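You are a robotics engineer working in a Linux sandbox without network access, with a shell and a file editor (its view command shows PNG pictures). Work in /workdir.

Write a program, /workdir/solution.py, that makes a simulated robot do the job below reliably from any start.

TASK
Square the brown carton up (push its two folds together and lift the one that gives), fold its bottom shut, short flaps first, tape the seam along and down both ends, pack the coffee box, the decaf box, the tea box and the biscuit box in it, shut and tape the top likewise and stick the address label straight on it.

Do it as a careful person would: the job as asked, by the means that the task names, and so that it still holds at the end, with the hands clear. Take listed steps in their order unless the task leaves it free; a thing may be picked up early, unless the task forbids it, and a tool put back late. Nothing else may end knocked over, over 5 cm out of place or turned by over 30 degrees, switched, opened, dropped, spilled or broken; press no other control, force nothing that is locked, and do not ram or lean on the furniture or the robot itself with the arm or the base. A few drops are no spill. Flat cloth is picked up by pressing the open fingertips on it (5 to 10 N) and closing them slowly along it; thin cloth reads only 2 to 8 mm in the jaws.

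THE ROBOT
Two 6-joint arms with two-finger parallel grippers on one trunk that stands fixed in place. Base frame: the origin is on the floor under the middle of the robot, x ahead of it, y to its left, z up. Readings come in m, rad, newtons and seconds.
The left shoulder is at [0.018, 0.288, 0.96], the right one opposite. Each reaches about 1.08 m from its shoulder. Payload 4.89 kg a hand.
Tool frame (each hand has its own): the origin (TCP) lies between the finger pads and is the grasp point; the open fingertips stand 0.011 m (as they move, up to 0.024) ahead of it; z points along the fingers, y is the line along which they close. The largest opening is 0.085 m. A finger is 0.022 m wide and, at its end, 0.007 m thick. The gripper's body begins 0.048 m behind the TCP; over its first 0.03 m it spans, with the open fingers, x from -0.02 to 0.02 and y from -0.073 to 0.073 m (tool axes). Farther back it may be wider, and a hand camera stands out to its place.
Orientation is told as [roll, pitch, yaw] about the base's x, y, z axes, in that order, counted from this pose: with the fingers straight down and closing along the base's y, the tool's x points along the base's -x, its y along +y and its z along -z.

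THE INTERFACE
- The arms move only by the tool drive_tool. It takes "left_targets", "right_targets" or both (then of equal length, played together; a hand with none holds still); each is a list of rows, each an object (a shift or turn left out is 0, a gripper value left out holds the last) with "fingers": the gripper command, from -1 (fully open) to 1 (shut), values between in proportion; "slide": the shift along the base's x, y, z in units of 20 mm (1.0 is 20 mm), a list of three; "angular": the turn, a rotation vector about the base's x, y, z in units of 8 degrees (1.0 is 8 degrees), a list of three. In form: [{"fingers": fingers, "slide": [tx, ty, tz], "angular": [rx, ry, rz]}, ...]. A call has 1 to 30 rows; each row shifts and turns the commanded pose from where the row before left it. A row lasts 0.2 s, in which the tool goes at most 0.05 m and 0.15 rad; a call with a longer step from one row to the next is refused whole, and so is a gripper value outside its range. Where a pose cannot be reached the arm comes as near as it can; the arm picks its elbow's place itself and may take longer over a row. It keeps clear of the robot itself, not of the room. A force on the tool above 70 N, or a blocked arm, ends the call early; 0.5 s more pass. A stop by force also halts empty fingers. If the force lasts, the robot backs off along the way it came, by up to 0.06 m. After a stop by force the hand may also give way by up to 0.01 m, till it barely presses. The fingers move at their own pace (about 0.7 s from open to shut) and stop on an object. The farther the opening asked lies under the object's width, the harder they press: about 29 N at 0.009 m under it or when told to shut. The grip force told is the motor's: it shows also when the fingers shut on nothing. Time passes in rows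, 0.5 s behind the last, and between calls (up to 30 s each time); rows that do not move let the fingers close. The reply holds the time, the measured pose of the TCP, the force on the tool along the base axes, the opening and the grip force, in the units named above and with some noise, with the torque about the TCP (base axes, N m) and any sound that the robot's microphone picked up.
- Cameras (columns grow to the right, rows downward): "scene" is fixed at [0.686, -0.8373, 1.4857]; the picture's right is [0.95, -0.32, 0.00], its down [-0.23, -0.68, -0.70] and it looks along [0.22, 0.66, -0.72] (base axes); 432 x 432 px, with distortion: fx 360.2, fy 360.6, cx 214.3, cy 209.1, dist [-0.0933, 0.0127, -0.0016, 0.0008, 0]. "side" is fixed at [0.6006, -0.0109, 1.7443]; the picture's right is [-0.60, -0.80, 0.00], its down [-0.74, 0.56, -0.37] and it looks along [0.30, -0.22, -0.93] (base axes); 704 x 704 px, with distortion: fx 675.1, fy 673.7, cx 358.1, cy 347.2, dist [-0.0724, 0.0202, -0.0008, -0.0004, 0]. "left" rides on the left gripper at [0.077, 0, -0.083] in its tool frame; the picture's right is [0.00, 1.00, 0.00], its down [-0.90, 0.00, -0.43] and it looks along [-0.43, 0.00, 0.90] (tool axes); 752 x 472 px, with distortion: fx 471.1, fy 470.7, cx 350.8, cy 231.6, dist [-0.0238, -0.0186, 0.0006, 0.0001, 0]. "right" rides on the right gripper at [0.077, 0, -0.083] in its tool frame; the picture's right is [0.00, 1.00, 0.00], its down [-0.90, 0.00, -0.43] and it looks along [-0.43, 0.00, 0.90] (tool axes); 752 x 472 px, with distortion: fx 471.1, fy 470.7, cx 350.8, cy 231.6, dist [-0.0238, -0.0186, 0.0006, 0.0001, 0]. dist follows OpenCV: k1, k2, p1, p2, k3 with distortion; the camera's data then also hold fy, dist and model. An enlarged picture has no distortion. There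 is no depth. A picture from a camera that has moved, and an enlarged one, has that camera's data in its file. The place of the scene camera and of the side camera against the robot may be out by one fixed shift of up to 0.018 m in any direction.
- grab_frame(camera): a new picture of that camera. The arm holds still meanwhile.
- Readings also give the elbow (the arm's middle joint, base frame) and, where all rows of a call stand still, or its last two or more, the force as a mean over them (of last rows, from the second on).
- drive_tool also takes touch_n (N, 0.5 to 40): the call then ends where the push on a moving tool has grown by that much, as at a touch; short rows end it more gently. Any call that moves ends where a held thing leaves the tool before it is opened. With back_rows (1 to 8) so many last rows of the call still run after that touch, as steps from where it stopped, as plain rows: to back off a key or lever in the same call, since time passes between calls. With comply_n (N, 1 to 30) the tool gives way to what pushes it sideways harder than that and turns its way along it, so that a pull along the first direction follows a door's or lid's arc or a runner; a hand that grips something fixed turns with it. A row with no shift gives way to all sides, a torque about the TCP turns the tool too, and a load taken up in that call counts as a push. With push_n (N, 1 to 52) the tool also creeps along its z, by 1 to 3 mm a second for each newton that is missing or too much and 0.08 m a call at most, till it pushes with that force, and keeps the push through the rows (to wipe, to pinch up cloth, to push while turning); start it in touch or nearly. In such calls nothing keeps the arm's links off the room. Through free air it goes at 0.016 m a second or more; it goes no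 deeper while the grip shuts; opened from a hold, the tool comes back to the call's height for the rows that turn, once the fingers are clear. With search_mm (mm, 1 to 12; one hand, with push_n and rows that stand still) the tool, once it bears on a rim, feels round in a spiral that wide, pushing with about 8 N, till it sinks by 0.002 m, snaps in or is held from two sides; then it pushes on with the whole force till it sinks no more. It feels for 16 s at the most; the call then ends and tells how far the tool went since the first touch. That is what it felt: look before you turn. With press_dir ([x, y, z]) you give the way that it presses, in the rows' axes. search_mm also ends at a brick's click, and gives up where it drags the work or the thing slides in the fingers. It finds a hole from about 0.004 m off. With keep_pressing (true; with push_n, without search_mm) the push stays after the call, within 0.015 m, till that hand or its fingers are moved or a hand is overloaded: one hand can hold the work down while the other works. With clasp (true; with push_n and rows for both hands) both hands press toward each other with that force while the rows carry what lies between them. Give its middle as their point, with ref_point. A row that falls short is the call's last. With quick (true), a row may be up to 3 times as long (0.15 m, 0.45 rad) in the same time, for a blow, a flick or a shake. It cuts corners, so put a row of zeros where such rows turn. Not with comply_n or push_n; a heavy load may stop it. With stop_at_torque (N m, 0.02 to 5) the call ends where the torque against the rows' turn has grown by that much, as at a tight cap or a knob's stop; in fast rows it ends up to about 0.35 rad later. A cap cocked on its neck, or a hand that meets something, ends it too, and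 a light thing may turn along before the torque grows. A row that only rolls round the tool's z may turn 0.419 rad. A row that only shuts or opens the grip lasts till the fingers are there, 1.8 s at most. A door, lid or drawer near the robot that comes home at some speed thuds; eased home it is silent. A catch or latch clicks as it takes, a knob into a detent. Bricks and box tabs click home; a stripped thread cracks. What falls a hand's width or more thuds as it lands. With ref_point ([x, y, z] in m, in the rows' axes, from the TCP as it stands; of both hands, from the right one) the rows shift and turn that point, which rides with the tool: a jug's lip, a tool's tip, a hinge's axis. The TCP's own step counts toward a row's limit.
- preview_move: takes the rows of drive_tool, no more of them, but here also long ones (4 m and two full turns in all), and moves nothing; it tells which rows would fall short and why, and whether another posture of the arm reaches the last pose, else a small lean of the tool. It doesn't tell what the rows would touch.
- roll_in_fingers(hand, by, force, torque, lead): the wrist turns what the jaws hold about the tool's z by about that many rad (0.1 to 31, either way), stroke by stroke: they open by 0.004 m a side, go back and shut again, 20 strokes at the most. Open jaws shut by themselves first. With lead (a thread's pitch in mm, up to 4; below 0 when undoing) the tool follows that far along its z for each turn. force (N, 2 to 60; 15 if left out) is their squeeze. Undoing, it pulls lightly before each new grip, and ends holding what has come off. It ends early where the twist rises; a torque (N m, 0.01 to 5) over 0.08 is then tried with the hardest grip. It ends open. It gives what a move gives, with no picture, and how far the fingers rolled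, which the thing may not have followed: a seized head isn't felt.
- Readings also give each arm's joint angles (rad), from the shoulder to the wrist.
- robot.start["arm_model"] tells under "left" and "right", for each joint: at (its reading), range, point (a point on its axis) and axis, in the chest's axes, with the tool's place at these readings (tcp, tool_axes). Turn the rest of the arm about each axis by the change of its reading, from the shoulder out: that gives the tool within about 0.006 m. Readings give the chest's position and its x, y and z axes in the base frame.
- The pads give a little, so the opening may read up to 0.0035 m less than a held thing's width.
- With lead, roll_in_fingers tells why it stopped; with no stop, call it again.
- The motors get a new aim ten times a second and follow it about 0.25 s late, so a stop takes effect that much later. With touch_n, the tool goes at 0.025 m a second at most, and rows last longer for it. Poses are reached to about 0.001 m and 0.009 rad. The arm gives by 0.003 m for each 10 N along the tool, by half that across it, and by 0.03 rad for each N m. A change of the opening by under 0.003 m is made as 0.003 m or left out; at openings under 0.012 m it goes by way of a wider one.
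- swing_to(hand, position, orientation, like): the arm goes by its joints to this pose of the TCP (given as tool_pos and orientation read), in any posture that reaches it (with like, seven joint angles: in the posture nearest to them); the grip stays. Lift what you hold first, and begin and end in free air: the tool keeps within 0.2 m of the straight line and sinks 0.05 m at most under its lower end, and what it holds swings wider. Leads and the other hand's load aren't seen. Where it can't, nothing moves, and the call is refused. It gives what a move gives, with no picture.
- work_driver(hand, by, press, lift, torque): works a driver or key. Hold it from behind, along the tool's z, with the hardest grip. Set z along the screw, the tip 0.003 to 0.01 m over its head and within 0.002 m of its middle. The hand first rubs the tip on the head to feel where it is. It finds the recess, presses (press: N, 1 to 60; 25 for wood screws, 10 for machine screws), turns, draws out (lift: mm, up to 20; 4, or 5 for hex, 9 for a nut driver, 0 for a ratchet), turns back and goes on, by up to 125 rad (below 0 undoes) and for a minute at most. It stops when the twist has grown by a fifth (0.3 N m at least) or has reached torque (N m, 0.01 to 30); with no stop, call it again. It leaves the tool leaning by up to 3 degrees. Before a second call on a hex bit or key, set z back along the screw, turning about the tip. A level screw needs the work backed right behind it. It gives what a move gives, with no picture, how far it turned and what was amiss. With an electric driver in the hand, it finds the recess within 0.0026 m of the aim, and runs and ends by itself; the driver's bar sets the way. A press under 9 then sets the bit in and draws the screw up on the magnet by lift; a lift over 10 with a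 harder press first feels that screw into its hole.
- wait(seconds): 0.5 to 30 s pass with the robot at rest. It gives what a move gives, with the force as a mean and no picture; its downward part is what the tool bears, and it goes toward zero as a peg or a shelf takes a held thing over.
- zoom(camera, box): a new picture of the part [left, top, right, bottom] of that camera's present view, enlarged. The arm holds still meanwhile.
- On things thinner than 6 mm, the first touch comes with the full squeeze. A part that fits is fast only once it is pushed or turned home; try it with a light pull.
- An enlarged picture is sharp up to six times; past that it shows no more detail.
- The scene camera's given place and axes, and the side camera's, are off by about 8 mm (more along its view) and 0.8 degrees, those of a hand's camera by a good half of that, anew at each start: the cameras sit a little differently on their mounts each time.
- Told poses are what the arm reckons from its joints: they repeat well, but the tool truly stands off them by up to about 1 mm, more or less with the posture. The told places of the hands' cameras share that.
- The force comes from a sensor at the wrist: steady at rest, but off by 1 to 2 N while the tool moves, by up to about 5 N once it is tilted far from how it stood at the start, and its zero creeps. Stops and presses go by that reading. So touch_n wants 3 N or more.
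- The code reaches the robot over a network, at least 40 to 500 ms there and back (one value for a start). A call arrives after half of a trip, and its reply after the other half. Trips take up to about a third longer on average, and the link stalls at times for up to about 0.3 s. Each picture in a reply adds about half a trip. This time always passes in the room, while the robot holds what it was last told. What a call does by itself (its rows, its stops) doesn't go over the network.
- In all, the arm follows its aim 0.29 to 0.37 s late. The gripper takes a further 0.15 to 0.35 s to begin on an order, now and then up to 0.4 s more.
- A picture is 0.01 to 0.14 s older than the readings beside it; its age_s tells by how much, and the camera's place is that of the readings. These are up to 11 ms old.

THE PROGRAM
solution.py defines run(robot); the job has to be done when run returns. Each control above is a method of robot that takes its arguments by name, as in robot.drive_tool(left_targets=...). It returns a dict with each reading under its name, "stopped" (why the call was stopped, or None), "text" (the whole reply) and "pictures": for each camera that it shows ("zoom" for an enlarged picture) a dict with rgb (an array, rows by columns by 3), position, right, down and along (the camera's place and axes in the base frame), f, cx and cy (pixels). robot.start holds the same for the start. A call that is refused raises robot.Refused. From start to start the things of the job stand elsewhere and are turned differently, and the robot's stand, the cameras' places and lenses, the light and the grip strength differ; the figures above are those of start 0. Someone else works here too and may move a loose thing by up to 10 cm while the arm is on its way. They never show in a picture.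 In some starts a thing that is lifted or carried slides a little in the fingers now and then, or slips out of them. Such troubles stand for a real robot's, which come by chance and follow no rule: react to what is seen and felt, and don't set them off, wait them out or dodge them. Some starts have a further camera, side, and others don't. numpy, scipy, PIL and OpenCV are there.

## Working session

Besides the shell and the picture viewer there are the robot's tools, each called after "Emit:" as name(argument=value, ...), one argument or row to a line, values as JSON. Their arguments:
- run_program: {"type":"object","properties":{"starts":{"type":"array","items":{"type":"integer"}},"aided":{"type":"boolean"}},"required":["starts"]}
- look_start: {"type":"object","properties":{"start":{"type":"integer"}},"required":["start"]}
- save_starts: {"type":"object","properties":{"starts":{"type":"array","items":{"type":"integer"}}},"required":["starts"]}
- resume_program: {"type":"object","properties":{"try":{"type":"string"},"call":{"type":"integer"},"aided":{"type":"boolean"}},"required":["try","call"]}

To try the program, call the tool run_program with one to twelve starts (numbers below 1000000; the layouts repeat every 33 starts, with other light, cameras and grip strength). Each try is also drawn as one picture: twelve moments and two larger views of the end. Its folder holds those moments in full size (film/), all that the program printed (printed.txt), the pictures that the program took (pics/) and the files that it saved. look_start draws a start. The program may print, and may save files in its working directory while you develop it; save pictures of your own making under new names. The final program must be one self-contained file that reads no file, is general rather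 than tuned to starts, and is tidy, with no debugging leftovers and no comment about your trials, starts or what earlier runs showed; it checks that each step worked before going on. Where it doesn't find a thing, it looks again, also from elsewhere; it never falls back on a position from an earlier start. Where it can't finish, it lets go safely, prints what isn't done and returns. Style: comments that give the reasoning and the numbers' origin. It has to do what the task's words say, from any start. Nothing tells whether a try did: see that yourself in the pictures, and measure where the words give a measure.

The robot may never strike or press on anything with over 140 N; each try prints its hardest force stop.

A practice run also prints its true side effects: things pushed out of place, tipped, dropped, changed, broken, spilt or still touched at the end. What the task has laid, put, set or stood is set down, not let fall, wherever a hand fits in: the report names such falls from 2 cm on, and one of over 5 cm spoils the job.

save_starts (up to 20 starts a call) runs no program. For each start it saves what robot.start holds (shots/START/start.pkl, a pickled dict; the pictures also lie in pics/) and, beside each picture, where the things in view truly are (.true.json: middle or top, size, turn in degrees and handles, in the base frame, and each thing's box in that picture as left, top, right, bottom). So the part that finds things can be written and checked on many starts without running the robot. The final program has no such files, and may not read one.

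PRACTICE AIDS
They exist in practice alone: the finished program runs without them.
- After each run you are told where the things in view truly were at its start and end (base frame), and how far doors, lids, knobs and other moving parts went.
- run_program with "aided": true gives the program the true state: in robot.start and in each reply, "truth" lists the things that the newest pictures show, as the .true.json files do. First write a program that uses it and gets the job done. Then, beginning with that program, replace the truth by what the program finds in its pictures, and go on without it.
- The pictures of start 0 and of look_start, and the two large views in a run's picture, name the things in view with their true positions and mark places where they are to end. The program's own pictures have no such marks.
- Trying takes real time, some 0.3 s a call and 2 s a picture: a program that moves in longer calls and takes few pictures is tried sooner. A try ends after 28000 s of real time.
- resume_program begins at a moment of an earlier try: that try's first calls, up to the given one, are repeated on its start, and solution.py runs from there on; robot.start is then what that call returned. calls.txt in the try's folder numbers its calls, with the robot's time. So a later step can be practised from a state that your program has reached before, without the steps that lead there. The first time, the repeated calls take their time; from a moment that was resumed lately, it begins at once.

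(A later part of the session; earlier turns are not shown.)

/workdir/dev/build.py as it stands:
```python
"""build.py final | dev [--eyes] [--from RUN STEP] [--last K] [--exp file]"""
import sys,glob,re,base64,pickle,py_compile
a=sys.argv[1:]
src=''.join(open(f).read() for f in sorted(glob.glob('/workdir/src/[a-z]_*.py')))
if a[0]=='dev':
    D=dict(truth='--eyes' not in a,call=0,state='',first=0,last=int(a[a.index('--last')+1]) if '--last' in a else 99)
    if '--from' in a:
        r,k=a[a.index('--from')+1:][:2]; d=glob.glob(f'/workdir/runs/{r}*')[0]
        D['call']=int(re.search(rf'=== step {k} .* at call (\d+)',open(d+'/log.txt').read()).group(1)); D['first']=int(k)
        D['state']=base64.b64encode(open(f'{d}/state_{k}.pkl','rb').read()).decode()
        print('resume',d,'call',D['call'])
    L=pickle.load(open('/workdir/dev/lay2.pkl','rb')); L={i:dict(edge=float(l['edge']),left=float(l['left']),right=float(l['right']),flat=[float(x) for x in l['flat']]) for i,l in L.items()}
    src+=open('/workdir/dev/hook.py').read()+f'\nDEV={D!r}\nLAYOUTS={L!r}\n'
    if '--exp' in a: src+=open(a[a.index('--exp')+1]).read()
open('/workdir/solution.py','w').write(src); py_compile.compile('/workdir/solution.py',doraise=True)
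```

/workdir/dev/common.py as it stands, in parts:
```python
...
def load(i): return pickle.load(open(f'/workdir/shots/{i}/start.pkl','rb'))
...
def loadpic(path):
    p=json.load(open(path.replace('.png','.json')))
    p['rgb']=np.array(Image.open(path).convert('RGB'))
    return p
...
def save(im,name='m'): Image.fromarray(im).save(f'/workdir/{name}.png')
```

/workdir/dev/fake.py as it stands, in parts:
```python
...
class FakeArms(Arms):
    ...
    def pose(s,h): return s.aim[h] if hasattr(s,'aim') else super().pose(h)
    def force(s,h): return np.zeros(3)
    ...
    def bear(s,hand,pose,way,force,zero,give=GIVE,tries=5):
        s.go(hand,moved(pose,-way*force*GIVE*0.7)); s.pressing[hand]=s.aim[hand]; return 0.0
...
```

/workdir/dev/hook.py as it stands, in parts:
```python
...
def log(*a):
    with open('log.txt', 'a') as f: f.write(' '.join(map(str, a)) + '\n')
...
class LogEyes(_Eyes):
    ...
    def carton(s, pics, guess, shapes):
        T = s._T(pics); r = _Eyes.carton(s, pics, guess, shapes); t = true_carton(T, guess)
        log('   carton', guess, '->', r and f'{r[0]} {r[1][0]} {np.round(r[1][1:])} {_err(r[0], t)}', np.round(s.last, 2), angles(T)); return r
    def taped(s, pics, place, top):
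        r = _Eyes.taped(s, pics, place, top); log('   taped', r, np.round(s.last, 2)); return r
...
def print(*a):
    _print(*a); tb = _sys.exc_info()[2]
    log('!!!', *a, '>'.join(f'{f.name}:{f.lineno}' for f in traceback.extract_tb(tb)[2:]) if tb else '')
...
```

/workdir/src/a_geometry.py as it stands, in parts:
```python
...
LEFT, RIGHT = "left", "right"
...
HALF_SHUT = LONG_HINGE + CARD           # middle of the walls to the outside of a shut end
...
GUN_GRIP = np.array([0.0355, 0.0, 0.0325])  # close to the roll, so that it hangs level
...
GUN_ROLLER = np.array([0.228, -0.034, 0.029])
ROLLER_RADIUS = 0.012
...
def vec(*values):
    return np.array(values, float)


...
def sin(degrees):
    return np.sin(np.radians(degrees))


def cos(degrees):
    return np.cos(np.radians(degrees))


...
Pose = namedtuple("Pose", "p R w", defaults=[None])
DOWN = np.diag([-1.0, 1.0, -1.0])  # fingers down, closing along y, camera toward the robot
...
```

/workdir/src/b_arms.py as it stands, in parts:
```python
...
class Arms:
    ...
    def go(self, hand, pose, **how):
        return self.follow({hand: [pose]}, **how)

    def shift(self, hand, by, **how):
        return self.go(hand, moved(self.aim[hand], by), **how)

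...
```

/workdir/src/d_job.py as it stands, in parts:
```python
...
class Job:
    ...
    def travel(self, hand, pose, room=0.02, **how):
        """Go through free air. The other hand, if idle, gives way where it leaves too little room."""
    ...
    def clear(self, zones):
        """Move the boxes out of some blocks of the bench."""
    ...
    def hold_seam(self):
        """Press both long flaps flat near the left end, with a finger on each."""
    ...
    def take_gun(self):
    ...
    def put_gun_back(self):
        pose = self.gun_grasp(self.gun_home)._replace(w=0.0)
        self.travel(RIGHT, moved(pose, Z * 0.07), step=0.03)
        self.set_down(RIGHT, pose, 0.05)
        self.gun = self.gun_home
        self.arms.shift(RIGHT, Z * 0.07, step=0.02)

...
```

```bash
cd /workdir && sed -n '/^=== step 3/,/^=== step 4/p' runs/041_start10/log.txt | grep -E "lay_tape|press|drive|taped|!!!|find" | grep -v look | sed -E 's/e\[[^]]*\]//g; s/ L\[[^R]*R/ R/; s/lay_tape>//; s/ kbf.*//' | cut -c1-130 | head -34; grep -c heard runs/041_start*/log.txt; grep -A12 "^\[13[6-9]\]" runs/041_start73/log.txt | grep -E "hold_seam" | sed -E 's/e\[[^]]*\]//g' | cut -c1-120; grep PIC runs/041_start73/log.txt | grep -n taped; ls runs/041_start73/pics/*.png | grep -v 000_ | sed 's/.*\///' | tr '\n' ' '
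```

```text
[81] t206 travel>_press_aga:362 R[666 -176 926]F[1 1 2]w85.2
[84] t211 feel>_press_aga:362 R[666 -176 926]F[0 0 3]w85.2
   find gun (0.713 -0.548 349.8) err -1,0,-0.2 [1.38 0.98]
[109] t281 travel:853 R[784 -422 991]F[0 -1 -4]w22.0
[110] t284 travel:853 R[690 -340 1067]F[-1 -1 -6]w22.0
[111] t286 drive:1393 R[679 -306 1067]F[-1 -1 -5]w22.0
[112] t288 press>bear:346 R[672 -286 1066]F[-1 -4 -4]w22.0 >> heard: rip
[113] t289 press>bear:346 R[670 -283 1066]F[1 -5 -5]w22.0
[114] t291 press>bear:346 R[670 -282 1067]F[1 -7 -4]w22.0
[115] t293 drive:1393 R[649 -224 1116]F[-1 -2 -5]w22.0 >> heard: rip
[116] t295 press>bear:346 R[647 -218 1116]F[-1 -1 -1]w22.0
[117] t296 press>bear:346 R[647 -217 1116]F[-0 0 2]w22.0
[118] t298 drive:1393 R[632 -177 1115]F[0 -1 3]w22.0 >> heard: rip
[119] t300 seal>lay_tape:1414 R[633 -176 1115]F[-0 -1 -3]w22.0 >> stopped in row 4 (left hand): the held thing left the tool; 
[120] t301 _press_aga:362 R[633 -176 1115]F[-2 -1 4]w22.0
[121] t302 seal>lay_tape:1414 R[633 -176 1115]F[-2 -2 4]w22.0
[122] t307 travel:853 R[633 -176 1115]F[-0 -1 3]w22.0
[123] t310 bear:346 R[633 -176 1115]F[1 -1 2]w22.0
[124] t311 drive:1393 R[633 -176 1115]F[1 -1 2]w22.0
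[125] t312 press>bear:346 R[633 -176 1115]F[0 -1 2]w22.0
[126] t314 press>bear:346 R[633 -176 1115]F[0 0 5]w22.0
[127] t316 press>bear:346 R[633 -176 1115]F[0 -0 2]w22.0
[128] t318 drive:1393 R[606 -101 1115]F[-1 -2 3]w22.0 >> heard: rip, rip, rip
[129] t320 press>bear:346 R[606 -101 1115]F[-1 -1 4]w22.0
[130] t323 drive:1393 R[580 -25 1115]F[-0 -1 4]w22.0 >> heard: rip, rip
[131] t324 press>bear:346 R[580 -25 1115]F[-0 -2 4]w22.0
[132] t331 drive:1393 R[534 105 1002]F[-1 -1 -5]w22.0
[133] t332 press>bear:346 R[537 96 1004]F[-1 -1 -6]w22.0
[134] t334 press>bear:346 R[538 94 1004]F[-3 4 -5]w22.0 >> heard: rip
[135] t336 drive:1393 R[539 94 964]F[-2 4 -4]w22.0 >> heard: rip
[136] t343 drive:1393 R[627 -155 1184]F[-0 -0 -5]w22.0 >> heard: snap
[137] t344 drive:1393 R[631 -169 1184]F[-0 -0 -5]w22.0
[138] t345 seal>lay_tape:1429 L[688 -76 971]F[0 0 0]w0.0
!!! Could not shut and tape the bottom: the right hand has lost what it carried. <lambda>:1556>seal:1444>put_gun_back:1365>travel:
runs/041_start10/log.txt:27
runs/041_start51/log.txt:0
runs/041_start62/log.txt:1
runs/041_start73/log.txt:0
[137] t375 hold_seam>travel:853 L[650 -83 1017]F[-1 -2 -0]w64.5
[138] t378 seal>hold_seam:1330 L[650 -83 941]F[-1 -2 8]w65.3
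[139] t380 hold_seam>bear:346 L[650 -84 938]F[-1 -3 16]w65.3
[140] t382 hold_seam>bear:346 L[650 -84 938]F[-2 -3 21]w66.0
26:[178] PIC left taped>look:877
27:[180] PIC right taped>look:877
34:[268] PIC left taped>look:877
35:[270] PIC right taped>look:877
002_left.png 005_left.png 007_right.png 012_right.png 016_left.png 019_right.png 028_right.png 051_left.png 065_left.png 067_right.png 070_left.png 074_right.png 086_left.png 088_right.png 108_left.png 110_right.png 112_left.png 114_right.png 124_left.png 126_right.png 128_left.png 130_right.png 164_left.png 166_right.png 168_right.png 220_left.png 222_right.png 228_left.png 231_right.png 233_right.png 263_left.png 265_right.png 268_right.png 317_left.png 319_right.png 326_left.png 328_right.png 330_right.png 
```

View /workdir/runs/041_start73/film.png

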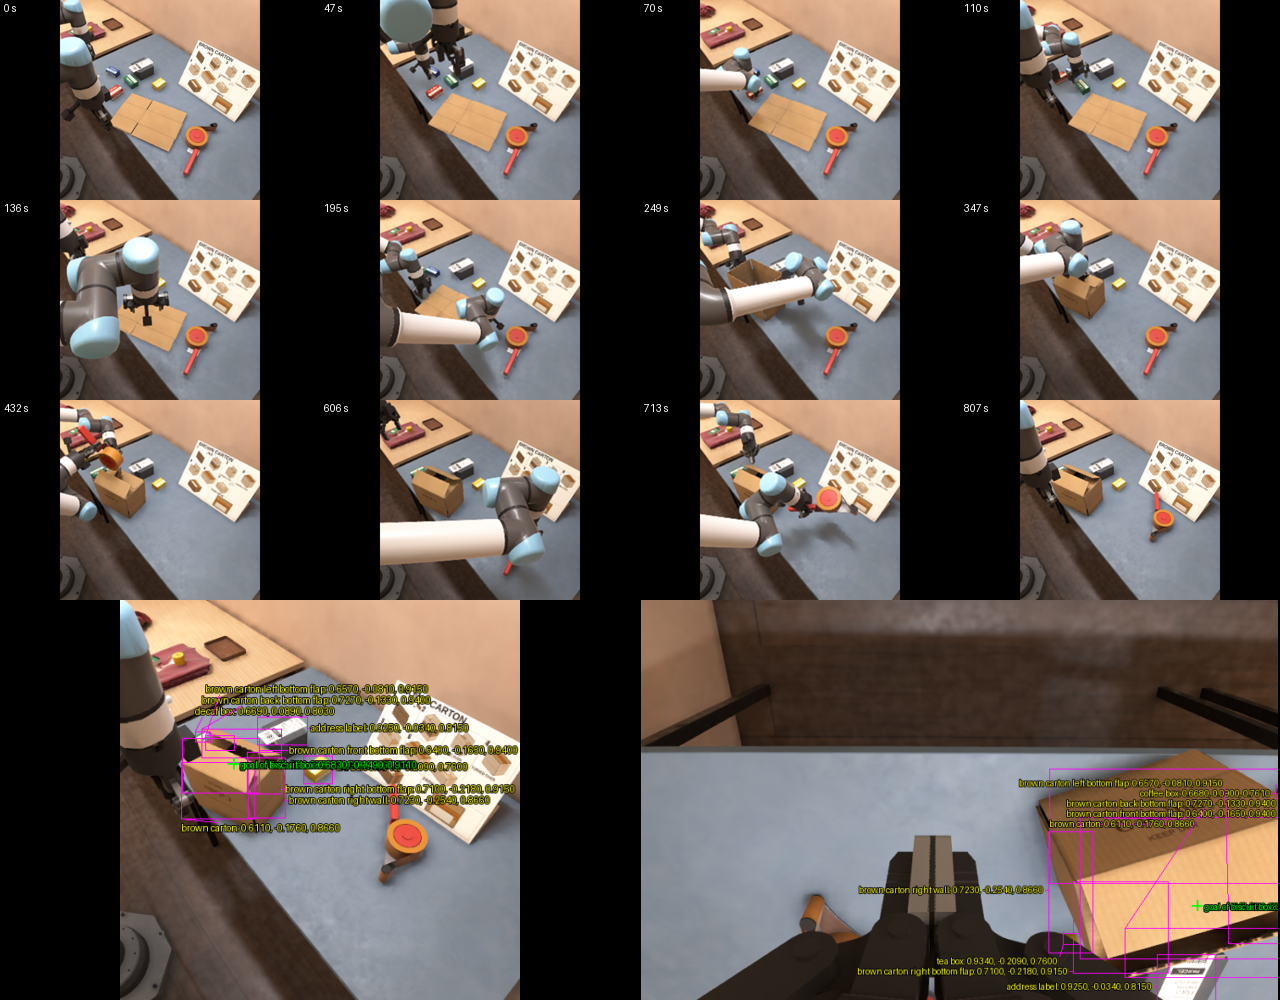

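```bash
cd /workdir && python3 - <<'E'
import sys; sys.path.insert(0,'dev')
from common import *
import glob
f=sorted(glob.glob('runs/041_start10/pics/*_right.png')); 
L=open('runs/041_start10/log.txt').read().split('\n'); k=[i for i,l in enumerate([l for l in L if 'PIC' in l]) if 'take_gun' in l][0]
g=[x for x in sorted(glob.glob('runs/041_start10/pics/*.png')) if '/000_' not in x][k]
ims=[loadpic('runs/041_start73/pics/'+n+'.png')['rgb'] for n in ('220_left','222_right','168_right')]+[loadpic(g)['rgb']]
save(np.vstack([np.hstack(ims[:2]),np.hstack(ims[2:])]))
E
tail -8 runs/041_start73/log.txt | cut -c1-200
```

```text
!!! Could not shut and tape the bottom: the right hand has lost what it carried. <lambda>:1556>seal:1443>lay_tape:1400>travel:853>follow:306>_send:399
[291] t792 let_go:1569 L[649 -58 983]e[-3 10 42]F[-1 -1 -1]w63.3 >> stopped in row 4 (left hand): the held thing left the tool; 
[292] t794 let_go:1569 L[648 -58 1083]e[-1 0 100]F[-1 -1 -1]w63.3
[293] t797 let_go:1569 R[787 -477 1092]e[-21 -2 133]F[0 -2 -2]w0.0
[294] t802 let_go>rest:858 L[480 420 1149]e[-169 478 66]F[-0 -1 0]w63.3
[295] t807 let_go>rest:858 R[480 -420 1150]e[-307 57 57]F[1 -1 0]w0.0
!!! Not done: shut and tape the bottom; lay it on its side; stand it upright; pack the boxes; shut and tape the top; stick the label on. 
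=== finished at call 295 real 1073
```

View /workdir/m.png

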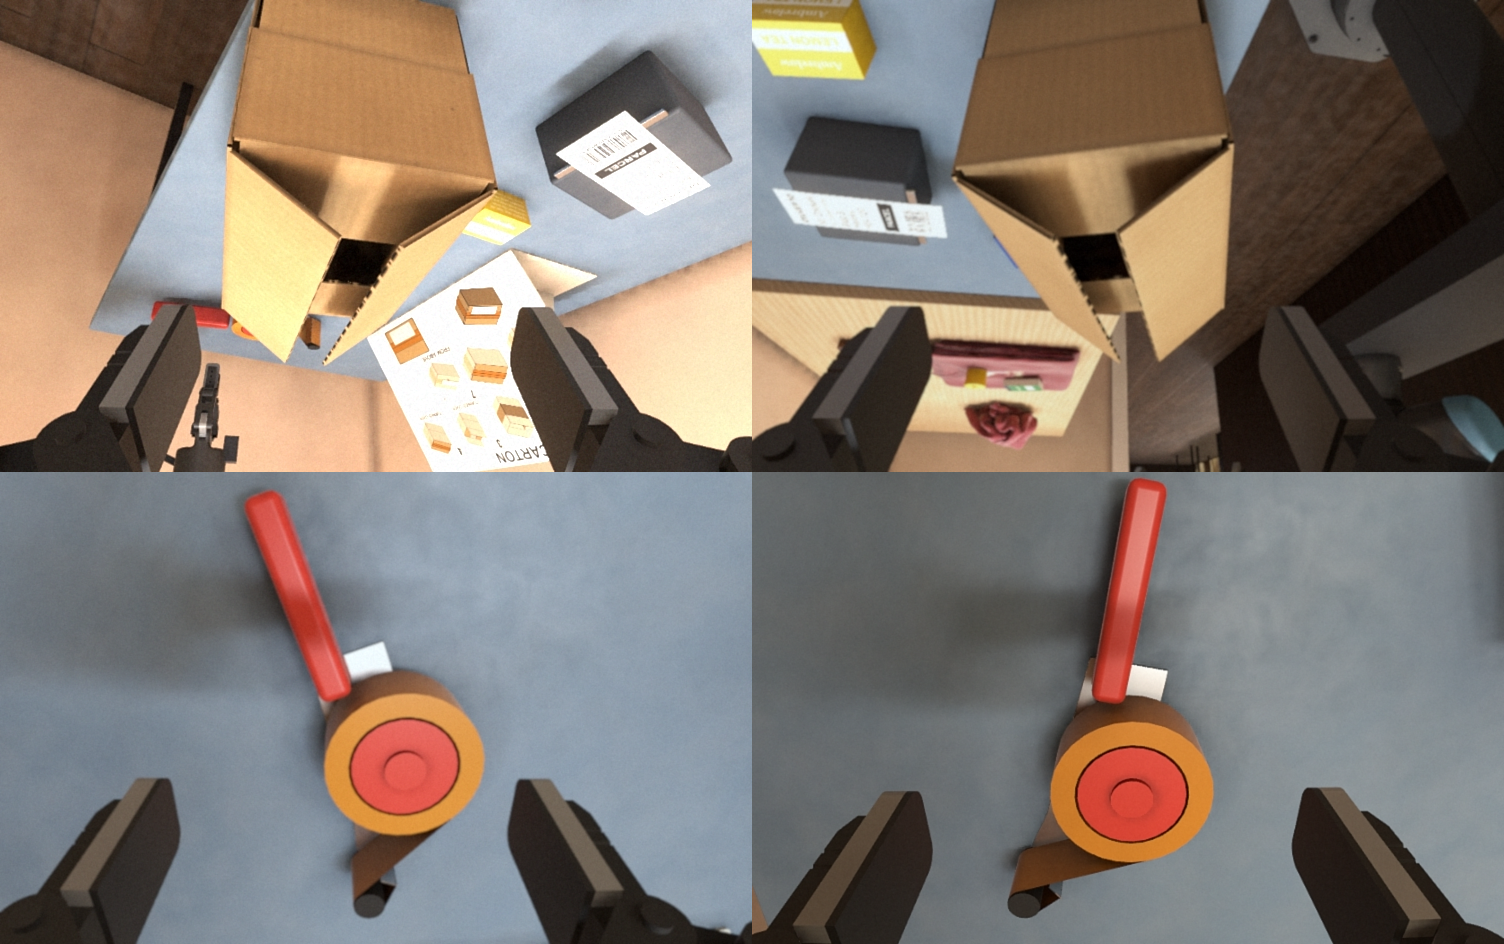

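```bash
cd /workdir && python3 - <<'E'
p='dev/build.py'; s=open(p).read()
s=s.replace("    L=pickle.load(open('/workdir/dev/lay2","""    if '--pic' in a:
        r,k=a[a.index('--pic')+1:][:2]; d=glob.glob(f'/workdir/runs/{r}*')[0]; T=pickle.load(open(d+'/truths.pkl','rb'))
        D['call']=int(k); D['state']=base64.b64encode(T[int(k)]['job']).decode(); D['first']=int(a[a.index('--first')+1]) if '--first' in a else 0
        print('resume',d,'call',k)
    L=pickle.load(open('/workdir/dev/lay2""")
open(p,'w').write(s)
E
grep "PIC.*take_gun" runs/041_start73/log.txt | head -1
cat > dev/e_thr.py <<'E'
def experiment(job, spy):
    self = job; arms = self.arms
    self.take_gun(); self.hold_seam()
    top = self.shape.middle + HALF_SHUT
    def roller(y, z, trail=14):
        nose, side = vec(0, -sin(trail), -cos(trail)), vec(0, -cos(trail), sin(trail))
        gun = np.c_[nose, side, np.cross(nose, side)]
        return self.carton.pose(Pose(vec(0, y, top + z + ROLLER_RADIUS) - gun @ (GUN_ROLLER - GUN_GRIP), gun @ DOWN, 0.0))
    self.travel(RIGHT, roller(-0.1, 0.05), step=0.03, turn=5)
    arms.go(RIGHT, roller(-0.1, 0.01), step=0.01, settle=True); zero = arms.force(RIGHT); z = -0.002; y = -0.1
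    for f in (7, 10, 13, 17, 22):
        z -= arms.bear(RIGHT, roller(y, z), -Z, f, zero); y += 0.02
        arms.go(RIGHT, roller(y, z), step=0.006)
    arms.go(RIGHT, roller(y - 0.05, 0.1), step=0.02)
    self.put_gun_back(); arms.shift(LEFT, Z * 0.05); arms.pressing.clear()
    self.taped()
E
python3 dev/build.py dev --pic 041_start73 $(grep "PIC.*take_gun" runs/041_start73/log.txt | head -1 | sed -E 's/\[([0-9]+)\].*/\1/') --exp dev/e_thr.py
```

```text
[132] PIC right take_gun>look:877
resume /workdir/runs/041_start73 call 132
```

Emit:
resume_program(
  try="041_start73",
  call=132,
)

```text
start 73: the program ran to its end; ended at 461 s after 42 calls; force stops 0; side effects: none; picture: runs/042_start73/film.png
truly, at the start (base frame, m): brown carton middle [0.696, -0.295, 0.742], turned -66.0 degrees; coffee box middle [0.679, -0.086, 0.761], turned 7.0 degrees; brown carton inside top [0.655, -0.314, 0.818], turned -66.0 degrees; decaf box middle [0.811, -0.072, 0.761], turned 90.0 degrees; tea box middle [0.934, -0.209, 0.76], turned 4.0 degrees; biscuit box middle [0.766, 0.088, 0.759], turned -71.0 degrees; address label middle [0.925, -0.034, 0.815], turned -92.0 degrees; brown carton front bottom flap middle [0.615, -0.332, 0.742], turned to 0.0 degrees (shut 90.0, open 0.0); label feeder middle [0.928, -0.034, 0.777], turned -92.0 degrees; brown carton left bottom flap middle [0.604, -0.298, 0.748], turned to 0.0 degrees (shut 90.0, open 0.0); brown carton back bottom flap middle [0.677, -0.469, 0.751], turned to 0.0 degrees (shut 90.0, open 0.0); brown carton left top flap middle [0.759, -0.228, 0.748], turned to 0.0 degrees (shut 90.0, open 0.0); brown carton left wall middle [0.681, -0.263, 0.748], turned to 2.0 degrees (shut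 90.0, open 0.0); brown carton back wall middle [0.758, -0.432, 0.751], turned to 178.0 degrees (shut 90.0, open 0.0); brown carton front top flap middle [0.777, -0.259, 0.742], turned to 0.0 degrees (shut 90.0, open 0.0)
truly, at the end (base frame, m): brown carton middle [0.611, -0.196, 0.866], turned -70.0 degrees; coffee box middle [0.668, 0.09, 0.761], turned 0.0 degrees; brown carton inside top [0.683, -0.17, 0.911], turned -70.0 degrees; decaf box middle [0.669, 0.089, 0.803], turned 180.0 degrees; tea box middle [0.934, -0.209, 0.76], turned 4.0 degrees; biscuit box middle [0.766, 0.088, 0.759], turned -71.0 degrees; address label middle [0.925, -0.034, 0.815], turned -92.0 degrees; brown carton right bottom flap middle [0.709, -0.24, 0.913], turned to 90.0 degrees (shut 90.0, open 0.0); brown carton left bottom flap middle [0.658, -0.102, 0.913], turned to 90.0 degrees (shut 90.0, open 0.0); brown carton right wall middle [0.722, -0.276, 0.866], turned to 89.1 degrees (shut 90.0, open 0.0); brown carton left wall middle [0.645, -0.066, 0.866], turned to 89.1 degrees (shut 90.0, open 0.0); brown carton front bottom flap middle [0.647, -0.183, 0.917], turned to 90.3 degrees (shut 90.0, open 0.0); brown carton back bottom flap middle [0.72, -0.159, 0.917], turned to 90.3 degrees (shut 90.0, open 0.0); brown carton left top flap middle [0.645, -0.066, 0.782], turned to 0.0 degrees (shut 90.0, open 0.0); brown carton right top flap middle [0.722, -0.276, 0.782], turned to -0.0 degrees (shut 90.0, open 0.0); brown carton back wall middle [0.756, -0.146, 0.866], turned to 90.9 degrees (shut 90.0, open 0.0)
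truly, parts that move: brown carton front bottom flap turns from 90 (shut) to 0 (open) degrees: 0 at the start, 0 to 90.3 on the way, 90.3 at the end; brown carton left bottom flap turns from 90 (shut) to 0 (open) degrees: 0 at the start, 0 to 126.2 on the way, 90 at the end; brown carton back bottom flap turns from 90 (shut) to 0 (open) degrees: 0 at the start, -0.3 to 90.3 on the way, 90.3 at the end; brown carton left top flap turns from 90 (shut) to 0 (open) degrees: 0 at the start, 0 to 0 on the way, 0 at the end; brown carton left wall turns from 90 (shut) to 0 (open) degrees: 2 at the start, 2 to 93.7 on the way, 89.1 at the end; brown carton back wall turns from 90 (shut) to 0 (open) degrees: 178 at the start, 86.3 to 178 on the way, 90.9 at the end; brown carton front top flap turns from 90 (shut) to 0 (open) degrees: 0 at the start, 0 to 1.5 on the way, 0.4 at the end; brown carton back top flap turns from 90 (shut) to 0 (open) degrees: 0 at the start, 0 to 3.9 on the way, 2 at the end
```

```bash
cd /workdir && W=140 dev/l 34 | sed -E 's/e\[[^]]*\]//g; s/ L\[[^R]*R/ R/'; python3 dev/mont.py last 2 500 | tail -1
```

```text
/workdir/runs/042_start73/
[143] t392 experiment>travel:853 R[784 -476 987]F[1 -0 -6]w22.0
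[144] t398 experiment>travel:853 R[709 -253 1178]F[1 -3 -9]w22.0
[145] t400 experiment:1722 R[709 -253 1138]F[0 -3 -7]w22.0
[146] t402 experiment>bear:346 R[709 -253 1126]F[0 -2 -7]w22.0
[147] t404 experiment>bear:346 R[709 -253 1124]F[-1 -2 -4]w22.0 >> heard: rip
[148] t405 experiment>bear:346 R[708 -253 1124]F[0 -2 0]w22.0
[149] t407 experiment:1725 R[702 -235 1124]F[1 -3 1]w22.0 >> heard: rip
[150] t409 experiment>bear:346 R[702 -235 1124]F[1 -3 1]w22.0
[151] t410 experiment>bear:346 R[702 -235 1124]F[1 -3 1]w22.0
[152] t412 experiment>bear:346 R[702 -235 1124]F[2 -2 3]w22.0
[153] t414 experiment:1725 R[695 -215 1124]F[0 -4 4]w22.0 >> heard: rip
[154] t415 experiment>bear:346 R[695 -215 1124]F[-0 -3 4]w22.0
[155] t417 experiment:1725 R[688 -197 1124]F[-0 -4 4]w22.0 >> heard: rip
[156] t418 experiment>bear:346 R[688 -197 1124]F[1 -3 4]w22.0
[157] t420 experiment>bear:346 R[688 -196 1124]F[2 -3 8]w22.0
[158] t422 experiment:1725 R[681 -179 1123]F[0 -5 8]w22.0 >> heard: rip
[159] t423 experiment>bear:346 R[681 -178 1123]F[1 -3 7]w22.0
[160] t425 experiment>bear:346 R[681 -178 1123]F[-1 -4 13]w22.0
[161] t427 experiment:1725 R[674 -160 1123]F[1 -5 13]w22.0 >> heard: rip
[162] t429 experiment:1726 R[693 -206 1229]F[-0 -2 -9]w22.0 >> heard: snap
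[163] t437 put_gun_ba>travel:853 R[766 -504 961]F[2 -1 -5]w22.0
[164] t442 put_gun_ba>travel:853 R[763 -675 844]F[-1 -1 -3]w22.0
[165] t447 set_down>feel:334 R[763 -676 772]F[-0 -1 -1]w22.0 >> stopped in row 22 (right ha
[166] t448 feel>_press_aga:362 L[651 -83 938]F[-2 2 22]w66.0
[167] t451 set_down>grip:329 R[763 -676 772]F[0 0 1]w50.0
[168] t452 experiment>put_gun_ba:1368 R[764 -675 842]F[0 -0 0]w50.5
[169] t454 experiment:1727 L[650 -84 975]F[-1 -0 -1]w63.3 >> stopped in row 2 (left hand): the held thing left the tool; 
[170] t455 experiment:1727 L[649 -83 977]F[-1 0 -1]w63.3
[171] t456 look>travel:853 L[590 2 1052]F[-1 -1 -1]w85.3
[172] PIC left taped>look:877
[173] t461 look>travel:853 R[725 -360 1053]F[-2 -2 -1]w85.3
[174] PIC right taped>look:877
   carton (0.682 -0.170 20.4) -> (0.683 -0.170 19.9) inverted [92. 90. 92. 92.] ? 0.77 
   taped False [ 0.15 -0.    0.01  0.01  0.02  0.02  0.02  0.02  0.01  0.    0.    0.    0.    0.01]
/workdir/runs/042_start73 4
```

```bash
cd /workdir && for r in 041_start73 041_start10 039_start4; do echo "## $r"; grep -E "set_down>feel|find gun|take_gun>grip|take_gun:|!!!" runs/$r/log.txt | grep -vE "\] t[0-9]+ set_down>feel:[0-9]+ L" | sed -E 's/e\[[^]]*\]//g; s/ L\[[^R]*R/ R/; s/>> stopped in row.*force on.*//' | cut -c1-110 | grep -v "w[45][0-9]\.[0-9] *\(>> TOUCH\)\?$"; done; grep -E "^\[(19[5-9]|20[0-6])\]" runs/041_start73/log.txt | sed -E 's/e\[[^]]*\]//g' | cut -c1-130
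```

```text
## 041_start73
   find gun (0.730 -0.688 21.1) ? [0.91 0.95]
!!! Could not square the carton: the right hand has lost what it carried. square:1195>bring_flat:1116>clear:10
   find gun (0.730 -0.689 21.0) err 1,-2,1.0 [1.48 0.96]
[135] t371 take_gun>grip:329 R[764 -676 773]F[0 -0 1]w22.0
[136] t373 seal>take_gun:1359 R[764 -676 842]F[0 -0 -4]w22.0
[174] t476 set_down>feel:334 R[763 -676 815]F[-1 1 -2]w22.0 >> TOUCH
!!! Could not shut and tape the bottom: the tape does not run from end to end. <lambda>:1556>seal:1446
   find gun (0.722 -0.708 16.9) err 1,-2,0.9 [1.5  0.97]
[193] t524 take_gun>grip:329 R[756 -697 774]F[-2 1 1]w22.0
[194] t526 seal>take_gun:1359 R[755 -697 843]F[-0 0 -4]w22.0
!!! Could not shut and tape the bottom: the right hand finds nothing to press on. <lambda>:1556>seal:1443>lay_
[212] t582 set_down>feel:334 R[763 -676 801]F[0 1 -2]w22.0 
   find gun (0.729 -0.690 21.0) err 1,-0,0.0 [1.46 0.96]
[225] t614 take_gun>grip:329 R[762 -676 774]F[0 0 2]w22.0
[226] t616 seal>take_gun:1359 R[762 -676 844]F[-0 0 -3]w22.0
[264] t722 set_down>feel:334 R[765 -676 805]F[-0 0 -3]w22.0 
!!! Could not shut and tape the bottom: the tape does not run from end to end. <lambda>:1556>seal:1446
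   find gun (0.738 -0.704 25.5) err 1,-1,0.5 [1.47 0.97]
[283] t770 take_gun>grip:329 R[770 -689 772]F[1 -1 1]w22.0
[284] t772 seal>take_gun:1359 R[770 -689 842]F[-0 -1 -4]w22.0
!!! Could not shut and tape the bottom: the right hand has lost what it carried. <lambda>:1556>seal:1443>lay_t
!!! Not done: shut and tape the bottom; lay it on its side; stand it upright; pack the boxes; shut and tape th
## 041_start10
   find gun (0.713 -0.547 350.0) ? [1.07 0.95]
   find gun (0.713 -0.548 349.8) err -1,0,-0.2 [1.38 0.98]
[103] t264 take_gun>grip:329 R[747 -554 773]F[1 -1 1]w22.0
[104] t266 seal>take_gun:1359 R[748 -554 843]F[1 -1 -4]w22.0
!!! Could not shut and tape the bottom: the right hand has lost what it carried. <lambda>:1556>seal:1444>put_g
   find gun (0.750 -0.474 321.1) ? [1.35 0.96]
   find gun (0.750 -0.474 321.0) err -1,0,0.0 [1.38 0.96]
[157] t393 take_gun>grip:329 R[778 -497 772]F[1 0 0]w22.0
[158] t395 seal>take_gun:1359 R[778 -497 842]F[1 -0 -6]w22.0
[195] t493 set_down>feel:334 R[747 -555 772]F[2 -0 -3]w22.0 
   find gun (0.713 -0.549 350.0) err -1,-0,0.0 [1.37 0.98]
[325] t847 take_gun>grip:329 R[747 -555 772]F[2 1 0]w22.0
[326] t849 seal>take_gun:1359 R[747 -555 842]F[1 -0 -5]w22.0
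[363] t945 set_down>feel:334 R[746 -555 773]F[2 -0 -4]w22.0 
!!! The carton is packed, taped and labelled. 
## 039_start4
   find gun (0.712 -0.621 358.2) err 1,-0,0.2 [1.06 0.96]
   find gun (0.708 -0.621 -2.0) err -3,0,0.0 [1.29 0.96]
[117] t328 take_gun>grip:333 R[743 -622 773]F[-0 -0 0]w22.1
[118] t330 tape>take_gun:1319 R[744 -622 842]F[0 -0 -6]w22.1
[154] t423 set_down>feel:338 R[747 -621 773]F[0 -1 -3]w22.1 
   find gun (0.713 -0.619 -1.6) err -3,1,0.4 [1.32 0.97]
[274] t769 take_gun>grip:333 R[749 -620 773]F[-0 -0 0]w22.1
[275] t771 tape>take_gun:1319 R[749 -620 842]F[-0 -1 -4]w22.1
[318] t875 set_down>feel:338 R[747 -622 786]F[0 -1 -3]w22.1 
[195] t528 hold_seam>travel:853 L[652 -82 1017]F[-1 -1 -1]w64.0
[196] t531 seal>hold_seam:1330 L[653 -83 941]F[-1 -2 8]w65.3
[197] t533 hold_seam>bear:346 L[652 -83 938]F[-1 -2 16]w65.5
[198] t535 hold_seam>bear:346 L[653 -83 938]F[-2 -1 20]w66.5
[199] t542 lay_tape>travel:853 L[653 -83 938]F[-1 -1 20]w66.5 R[791 -530 928]F[2 -2 -6]w22.0
[200] t548 lay_tape>travel:853 L[653 -83 938]F[-1 -1 21]w66.5 R[736 -327 1066]F[1 -3 -9]w22.0
[201] t550 lay_tape>drive:1393 L[653 -83 938]F[-2 -1 20]w66.5 R[724 -293 1066]F[1 -2 -8]w22.0
[202] t552 press>bear:346 L[653 -83 938]F[-1 -1 21]w66.5 R[717 -272 1066]F[1 -2 -8]w22.0
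[203] t554 press>bear:346 L[653 -83 938]F[-2 -1 20]w66.5 R[714 -266 1066]F[0 -3 -9]w22.0
[204] t555 press>bear:346 L[653 -83 938]F[-1 -1 20]w66.5 R[713 -261 1066]F[1 -4 -8]w22.0
[205] t557 press>bear:346 L[653 -83 938]F[-2 -1 21]w66.5 R[710 -256 1066]F[1 -2 -9]w22.0
[206] t559 press>bear:346 L[653 -83 938]F[-2 -1 20]w66.5 R[708 -250 1067]F[0 -2 -8]w22.0
```

```bash
cd /workdir && ls runs/041_start73/film | tr '\n' ' '; python3 - <<'E'
import glob,cv2,numpy as np
fs=sorted(glob.glob('/workdir/runs/041_start73/film/*'))
print([cv2.imread(f).shape for f in fs[:2]])
ims=[cv2.imread(f) for f in fs if any(k in f for k in ('08','10'))][:3]
cv2.imwrite('/workdir/m.png',np.hstack([cv2.resize(i,(760,760),interpolation=cv2.INTER_CUBIC) for i in ims[:2]]))
E
```

```text
00_0s.png 01_47s.png 02_70s.png 03_110s.png 04_136s.png 05_195s.png 06_249s.png 07_347s.png 08_432s.png 09_606s.png 10_713s.png 11_807s.png [(400, 640, 3), (400, 640, 3)]
```

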